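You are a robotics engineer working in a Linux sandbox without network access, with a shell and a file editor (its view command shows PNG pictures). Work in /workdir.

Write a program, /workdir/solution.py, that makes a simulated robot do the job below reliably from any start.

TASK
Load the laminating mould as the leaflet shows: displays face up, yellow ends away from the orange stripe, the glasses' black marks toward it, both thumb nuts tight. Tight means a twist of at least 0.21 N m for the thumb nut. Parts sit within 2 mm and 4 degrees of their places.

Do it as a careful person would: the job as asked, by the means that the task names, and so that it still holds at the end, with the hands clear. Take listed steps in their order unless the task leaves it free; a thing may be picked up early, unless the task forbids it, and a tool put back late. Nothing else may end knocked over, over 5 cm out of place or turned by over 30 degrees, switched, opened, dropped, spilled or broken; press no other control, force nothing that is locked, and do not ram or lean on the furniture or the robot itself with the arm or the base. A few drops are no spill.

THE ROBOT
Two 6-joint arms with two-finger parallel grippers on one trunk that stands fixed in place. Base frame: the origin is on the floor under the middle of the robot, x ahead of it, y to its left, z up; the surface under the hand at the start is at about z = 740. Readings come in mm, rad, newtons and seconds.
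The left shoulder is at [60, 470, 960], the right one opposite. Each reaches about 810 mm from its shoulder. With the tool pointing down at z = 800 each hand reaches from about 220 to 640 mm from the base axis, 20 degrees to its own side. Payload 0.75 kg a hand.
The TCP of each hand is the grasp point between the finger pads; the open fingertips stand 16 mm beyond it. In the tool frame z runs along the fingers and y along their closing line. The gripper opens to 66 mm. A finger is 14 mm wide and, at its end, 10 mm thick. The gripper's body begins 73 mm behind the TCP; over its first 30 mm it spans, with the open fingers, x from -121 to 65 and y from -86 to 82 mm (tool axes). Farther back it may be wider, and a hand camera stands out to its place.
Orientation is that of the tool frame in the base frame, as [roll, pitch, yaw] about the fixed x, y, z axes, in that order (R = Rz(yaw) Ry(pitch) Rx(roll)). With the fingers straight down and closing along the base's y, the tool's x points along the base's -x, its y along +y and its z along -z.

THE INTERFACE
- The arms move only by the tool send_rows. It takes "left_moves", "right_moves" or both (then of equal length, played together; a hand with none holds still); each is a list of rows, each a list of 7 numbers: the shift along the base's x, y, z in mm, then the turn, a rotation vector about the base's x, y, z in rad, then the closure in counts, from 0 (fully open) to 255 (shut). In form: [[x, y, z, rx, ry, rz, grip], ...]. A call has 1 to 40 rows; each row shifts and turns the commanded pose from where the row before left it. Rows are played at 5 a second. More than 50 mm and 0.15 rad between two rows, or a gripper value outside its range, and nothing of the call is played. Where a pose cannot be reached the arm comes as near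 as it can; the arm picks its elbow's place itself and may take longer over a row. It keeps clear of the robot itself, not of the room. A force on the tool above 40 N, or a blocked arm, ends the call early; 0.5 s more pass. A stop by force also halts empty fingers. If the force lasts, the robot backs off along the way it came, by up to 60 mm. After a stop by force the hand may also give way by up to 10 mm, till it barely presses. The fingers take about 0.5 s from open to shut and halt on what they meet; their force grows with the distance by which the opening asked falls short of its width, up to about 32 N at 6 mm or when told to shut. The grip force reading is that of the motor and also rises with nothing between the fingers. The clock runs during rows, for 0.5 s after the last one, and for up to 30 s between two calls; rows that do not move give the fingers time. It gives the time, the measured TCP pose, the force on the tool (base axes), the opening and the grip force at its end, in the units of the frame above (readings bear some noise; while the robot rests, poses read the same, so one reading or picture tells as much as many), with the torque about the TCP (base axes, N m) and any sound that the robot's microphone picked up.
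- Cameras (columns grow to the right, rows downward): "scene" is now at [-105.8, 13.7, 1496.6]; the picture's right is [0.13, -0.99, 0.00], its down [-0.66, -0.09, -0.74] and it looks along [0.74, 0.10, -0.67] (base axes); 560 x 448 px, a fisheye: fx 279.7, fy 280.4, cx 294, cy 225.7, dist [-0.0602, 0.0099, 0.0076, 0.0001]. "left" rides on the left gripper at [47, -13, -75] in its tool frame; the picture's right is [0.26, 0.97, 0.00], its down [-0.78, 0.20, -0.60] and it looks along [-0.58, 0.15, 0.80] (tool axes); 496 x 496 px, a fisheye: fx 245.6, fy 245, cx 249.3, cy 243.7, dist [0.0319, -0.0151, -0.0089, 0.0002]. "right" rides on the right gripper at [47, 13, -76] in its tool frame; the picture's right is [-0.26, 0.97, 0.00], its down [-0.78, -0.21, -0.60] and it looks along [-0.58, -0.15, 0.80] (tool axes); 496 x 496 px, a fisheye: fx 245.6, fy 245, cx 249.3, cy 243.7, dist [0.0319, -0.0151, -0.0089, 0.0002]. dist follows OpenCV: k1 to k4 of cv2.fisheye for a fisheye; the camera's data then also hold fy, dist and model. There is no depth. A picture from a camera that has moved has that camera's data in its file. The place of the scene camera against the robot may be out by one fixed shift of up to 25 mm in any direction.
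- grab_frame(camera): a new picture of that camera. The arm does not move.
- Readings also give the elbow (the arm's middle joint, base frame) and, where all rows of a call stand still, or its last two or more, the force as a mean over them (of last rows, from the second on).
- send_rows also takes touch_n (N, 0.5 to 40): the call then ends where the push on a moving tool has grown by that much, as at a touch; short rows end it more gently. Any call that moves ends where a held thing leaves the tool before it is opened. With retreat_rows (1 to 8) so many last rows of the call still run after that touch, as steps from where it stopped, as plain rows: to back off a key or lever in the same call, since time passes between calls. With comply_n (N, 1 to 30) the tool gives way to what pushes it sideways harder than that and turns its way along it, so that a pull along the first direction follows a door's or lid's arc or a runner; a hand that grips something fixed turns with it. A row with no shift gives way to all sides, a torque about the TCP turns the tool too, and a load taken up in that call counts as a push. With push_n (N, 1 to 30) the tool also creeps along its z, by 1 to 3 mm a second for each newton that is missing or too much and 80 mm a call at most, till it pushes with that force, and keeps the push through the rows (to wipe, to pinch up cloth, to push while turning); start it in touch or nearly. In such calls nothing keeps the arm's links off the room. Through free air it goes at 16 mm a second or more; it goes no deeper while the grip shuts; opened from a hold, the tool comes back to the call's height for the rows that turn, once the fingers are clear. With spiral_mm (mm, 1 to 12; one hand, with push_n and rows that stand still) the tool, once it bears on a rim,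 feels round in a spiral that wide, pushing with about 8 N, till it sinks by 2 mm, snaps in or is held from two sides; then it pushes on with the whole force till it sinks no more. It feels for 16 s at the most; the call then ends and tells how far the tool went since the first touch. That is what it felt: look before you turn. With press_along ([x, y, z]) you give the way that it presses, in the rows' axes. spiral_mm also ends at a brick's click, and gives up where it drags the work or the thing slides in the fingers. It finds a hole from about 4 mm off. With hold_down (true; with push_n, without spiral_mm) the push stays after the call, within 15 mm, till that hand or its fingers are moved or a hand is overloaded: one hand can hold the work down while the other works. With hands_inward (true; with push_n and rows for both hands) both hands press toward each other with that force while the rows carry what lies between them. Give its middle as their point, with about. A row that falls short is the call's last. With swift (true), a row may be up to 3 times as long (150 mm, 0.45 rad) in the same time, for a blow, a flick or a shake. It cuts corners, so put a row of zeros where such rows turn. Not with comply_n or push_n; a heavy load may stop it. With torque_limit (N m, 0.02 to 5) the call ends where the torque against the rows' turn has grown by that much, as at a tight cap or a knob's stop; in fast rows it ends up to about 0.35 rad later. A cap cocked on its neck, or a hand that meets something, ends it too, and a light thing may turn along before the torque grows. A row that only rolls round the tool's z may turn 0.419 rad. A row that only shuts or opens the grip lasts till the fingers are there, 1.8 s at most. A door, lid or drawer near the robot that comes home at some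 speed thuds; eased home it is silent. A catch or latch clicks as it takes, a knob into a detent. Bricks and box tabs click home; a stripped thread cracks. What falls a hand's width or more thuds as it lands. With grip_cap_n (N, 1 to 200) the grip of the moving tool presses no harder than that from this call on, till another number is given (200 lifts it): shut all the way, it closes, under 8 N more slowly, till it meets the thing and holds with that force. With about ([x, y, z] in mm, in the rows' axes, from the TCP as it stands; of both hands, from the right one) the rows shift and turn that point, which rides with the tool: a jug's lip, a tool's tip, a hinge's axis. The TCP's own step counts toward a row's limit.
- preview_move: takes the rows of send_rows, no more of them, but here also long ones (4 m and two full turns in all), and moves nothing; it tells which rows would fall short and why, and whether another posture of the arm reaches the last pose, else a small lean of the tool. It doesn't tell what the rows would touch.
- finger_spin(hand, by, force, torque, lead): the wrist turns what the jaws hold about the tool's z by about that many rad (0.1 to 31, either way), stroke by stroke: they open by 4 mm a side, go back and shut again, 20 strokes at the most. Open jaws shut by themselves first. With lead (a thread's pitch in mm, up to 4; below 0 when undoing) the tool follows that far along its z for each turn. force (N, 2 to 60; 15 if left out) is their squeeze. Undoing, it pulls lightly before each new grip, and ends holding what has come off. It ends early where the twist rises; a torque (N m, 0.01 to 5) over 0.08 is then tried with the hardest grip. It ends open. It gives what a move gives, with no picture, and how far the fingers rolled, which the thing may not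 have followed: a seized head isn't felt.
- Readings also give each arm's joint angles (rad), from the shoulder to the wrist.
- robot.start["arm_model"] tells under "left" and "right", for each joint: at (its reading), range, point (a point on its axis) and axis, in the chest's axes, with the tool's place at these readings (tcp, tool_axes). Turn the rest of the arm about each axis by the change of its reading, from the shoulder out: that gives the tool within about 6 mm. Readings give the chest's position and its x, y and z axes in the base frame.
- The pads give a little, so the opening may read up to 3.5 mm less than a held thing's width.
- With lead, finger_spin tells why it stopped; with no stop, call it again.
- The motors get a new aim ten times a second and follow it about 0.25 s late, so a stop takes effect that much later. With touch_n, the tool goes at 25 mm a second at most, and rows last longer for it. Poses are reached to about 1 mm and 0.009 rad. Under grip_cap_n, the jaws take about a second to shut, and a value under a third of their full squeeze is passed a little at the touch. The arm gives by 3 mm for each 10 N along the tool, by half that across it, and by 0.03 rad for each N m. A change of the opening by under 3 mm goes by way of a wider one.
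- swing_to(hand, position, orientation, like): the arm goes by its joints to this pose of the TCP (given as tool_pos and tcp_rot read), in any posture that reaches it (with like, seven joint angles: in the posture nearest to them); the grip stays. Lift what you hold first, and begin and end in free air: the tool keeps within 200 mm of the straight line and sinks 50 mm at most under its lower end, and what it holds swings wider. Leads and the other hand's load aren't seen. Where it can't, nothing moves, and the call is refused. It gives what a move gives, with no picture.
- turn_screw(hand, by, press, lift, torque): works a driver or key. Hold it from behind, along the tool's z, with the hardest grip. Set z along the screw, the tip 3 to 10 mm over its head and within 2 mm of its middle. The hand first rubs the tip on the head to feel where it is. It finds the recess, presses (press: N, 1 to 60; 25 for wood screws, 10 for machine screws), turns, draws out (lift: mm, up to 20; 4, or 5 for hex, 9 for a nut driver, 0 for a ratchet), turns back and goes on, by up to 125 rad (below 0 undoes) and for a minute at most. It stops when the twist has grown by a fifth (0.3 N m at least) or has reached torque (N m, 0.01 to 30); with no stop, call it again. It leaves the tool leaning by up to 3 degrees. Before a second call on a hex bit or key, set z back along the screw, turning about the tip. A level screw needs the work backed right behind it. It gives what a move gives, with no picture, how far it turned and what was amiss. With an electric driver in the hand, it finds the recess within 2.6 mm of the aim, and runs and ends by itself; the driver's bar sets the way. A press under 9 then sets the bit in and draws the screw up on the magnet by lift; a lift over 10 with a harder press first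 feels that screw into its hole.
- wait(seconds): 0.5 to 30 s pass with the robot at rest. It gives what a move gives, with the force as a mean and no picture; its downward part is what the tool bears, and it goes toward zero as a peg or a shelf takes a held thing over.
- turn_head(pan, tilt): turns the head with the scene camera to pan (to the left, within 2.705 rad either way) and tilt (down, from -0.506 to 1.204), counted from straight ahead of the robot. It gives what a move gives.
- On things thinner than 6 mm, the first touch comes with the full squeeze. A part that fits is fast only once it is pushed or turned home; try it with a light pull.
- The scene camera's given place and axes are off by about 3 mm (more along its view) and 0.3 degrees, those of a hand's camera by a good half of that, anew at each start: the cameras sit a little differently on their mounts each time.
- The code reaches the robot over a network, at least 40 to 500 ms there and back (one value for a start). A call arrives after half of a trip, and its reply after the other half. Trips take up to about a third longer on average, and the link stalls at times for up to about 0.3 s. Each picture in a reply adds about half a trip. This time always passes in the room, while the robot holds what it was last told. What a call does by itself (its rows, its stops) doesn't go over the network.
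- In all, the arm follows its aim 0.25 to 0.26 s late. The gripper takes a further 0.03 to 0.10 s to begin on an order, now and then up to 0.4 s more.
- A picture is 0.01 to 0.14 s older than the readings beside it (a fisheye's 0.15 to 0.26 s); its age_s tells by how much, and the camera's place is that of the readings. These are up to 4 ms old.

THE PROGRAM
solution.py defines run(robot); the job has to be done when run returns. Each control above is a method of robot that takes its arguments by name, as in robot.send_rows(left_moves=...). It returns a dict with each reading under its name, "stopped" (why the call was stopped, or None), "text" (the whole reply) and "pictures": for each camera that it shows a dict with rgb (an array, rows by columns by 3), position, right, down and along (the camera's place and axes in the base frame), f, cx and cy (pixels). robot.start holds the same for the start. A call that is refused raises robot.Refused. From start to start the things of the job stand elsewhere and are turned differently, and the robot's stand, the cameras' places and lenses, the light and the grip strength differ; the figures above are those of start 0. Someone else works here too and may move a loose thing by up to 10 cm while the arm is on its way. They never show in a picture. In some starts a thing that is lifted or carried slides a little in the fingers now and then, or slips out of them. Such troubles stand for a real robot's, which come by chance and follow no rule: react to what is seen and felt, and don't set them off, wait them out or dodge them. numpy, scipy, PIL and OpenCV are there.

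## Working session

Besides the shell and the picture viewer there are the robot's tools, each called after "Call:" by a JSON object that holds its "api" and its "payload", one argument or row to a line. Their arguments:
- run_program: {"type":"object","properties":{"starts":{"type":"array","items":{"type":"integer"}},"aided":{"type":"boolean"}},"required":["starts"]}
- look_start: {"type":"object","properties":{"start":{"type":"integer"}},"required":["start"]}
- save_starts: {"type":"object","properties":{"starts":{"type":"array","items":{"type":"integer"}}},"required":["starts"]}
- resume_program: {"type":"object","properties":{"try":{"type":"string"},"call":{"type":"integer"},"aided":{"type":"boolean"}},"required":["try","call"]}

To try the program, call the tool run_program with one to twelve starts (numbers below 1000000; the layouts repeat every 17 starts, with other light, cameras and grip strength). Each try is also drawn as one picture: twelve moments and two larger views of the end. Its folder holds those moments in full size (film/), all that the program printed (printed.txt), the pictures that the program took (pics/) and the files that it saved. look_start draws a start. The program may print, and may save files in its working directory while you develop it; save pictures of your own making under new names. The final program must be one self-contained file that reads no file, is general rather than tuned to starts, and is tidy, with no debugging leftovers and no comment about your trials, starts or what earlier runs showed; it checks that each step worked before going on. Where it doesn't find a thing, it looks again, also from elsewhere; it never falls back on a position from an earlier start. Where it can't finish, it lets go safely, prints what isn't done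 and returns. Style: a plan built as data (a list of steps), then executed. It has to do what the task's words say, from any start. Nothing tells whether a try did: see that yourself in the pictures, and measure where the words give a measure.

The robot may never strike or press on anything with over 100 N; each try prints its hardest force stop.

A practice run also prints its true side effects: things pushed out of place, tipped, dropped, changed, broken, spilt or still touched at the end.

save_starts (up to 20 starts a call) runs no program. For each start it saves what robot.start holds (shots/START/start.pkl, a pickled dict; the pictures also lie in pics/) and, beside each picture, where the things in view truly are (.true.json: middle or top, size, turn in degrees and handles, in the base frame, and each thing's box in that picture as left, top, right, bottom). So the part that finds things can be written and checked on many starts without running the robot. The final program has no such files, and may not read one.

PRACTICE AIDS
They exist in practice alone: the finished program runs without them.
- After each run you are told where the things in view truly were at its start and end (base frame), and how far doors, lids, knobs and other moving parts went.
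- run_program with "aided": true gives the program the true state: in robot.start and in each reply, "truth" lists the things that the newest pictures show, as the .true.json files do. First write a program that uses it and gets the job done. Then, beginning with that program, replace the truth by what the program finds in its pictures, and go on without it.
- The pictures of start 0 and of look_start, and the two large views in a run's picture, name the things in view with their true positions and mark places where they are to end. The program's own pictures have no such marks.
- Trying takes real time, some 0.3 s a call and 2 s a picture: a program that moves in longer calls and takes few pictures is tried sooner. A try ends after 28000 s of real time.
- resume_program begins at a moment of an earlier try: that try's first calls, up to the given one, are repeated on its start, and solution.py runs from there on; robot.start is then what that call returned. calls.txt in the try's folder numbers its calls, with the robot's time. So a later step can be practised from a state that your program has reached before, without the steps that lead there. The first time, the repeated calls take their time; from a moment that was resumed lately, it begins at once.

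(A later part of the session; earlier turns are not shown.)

View /workdir/pics/a.png

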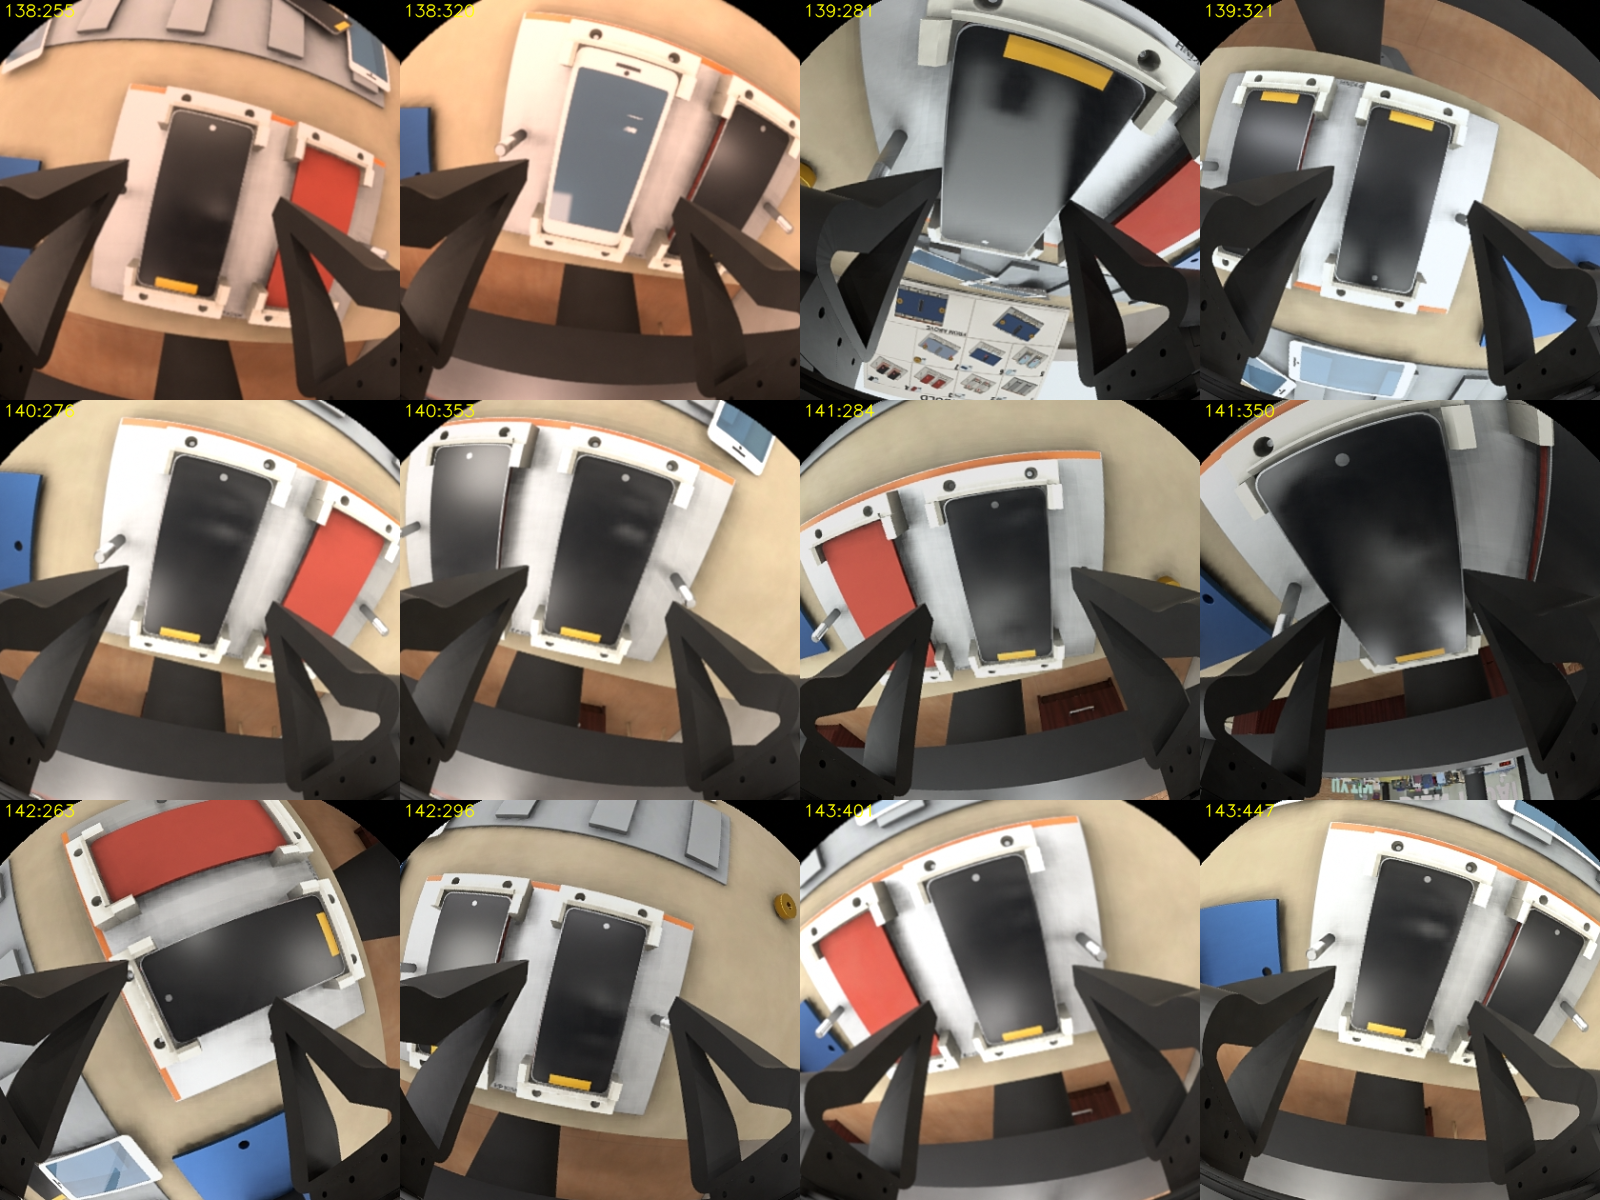

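```bash
cd /workdir; for r in runs/040_*; do cmp solution.py $r/solution.py || echo differs; done; echo checked; head -12 solution.py; grep -n -i "start [0-9]\|trial\|earlier run\|TODO\|debug" solution.py | head -3; tail -14 solution.py
```

```text
checked
"""Loads the laminating mould as its leaflet shows.

The steps are listed in PLAN, near the end of this file. Things are found and followed by fitting their edges to the pictures;
one filter holds their poses together with the errors of the arms and cameras. Each move is planned from that belief,
and its outcome is checked by sight or feel before the next one. Lengths are in mm, angles in rad, poses are 4 x 4 matrices.
"""
import contextlib
import copy
import functools
import itertools
from dataclasses import dataclass

        bench.travel(arm, arm.parked)


def run(robot):
    bench, left = Bench(robot), list(PLAN)
    try:
        take_stock(bench)
        while left:
            carry_out(bench, left[0])
            left.pop(0)
    except Exception as trouble:        # whatever stops the job, the hands are to be withdrawn
        print(f"Stopped: {trouble}. Not done:", "; ".join(step.text for step in left))
    for arm in sorted(bench.arms, key=lambda arm: arm.load is None):
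        withdraw(bench, arm)
```

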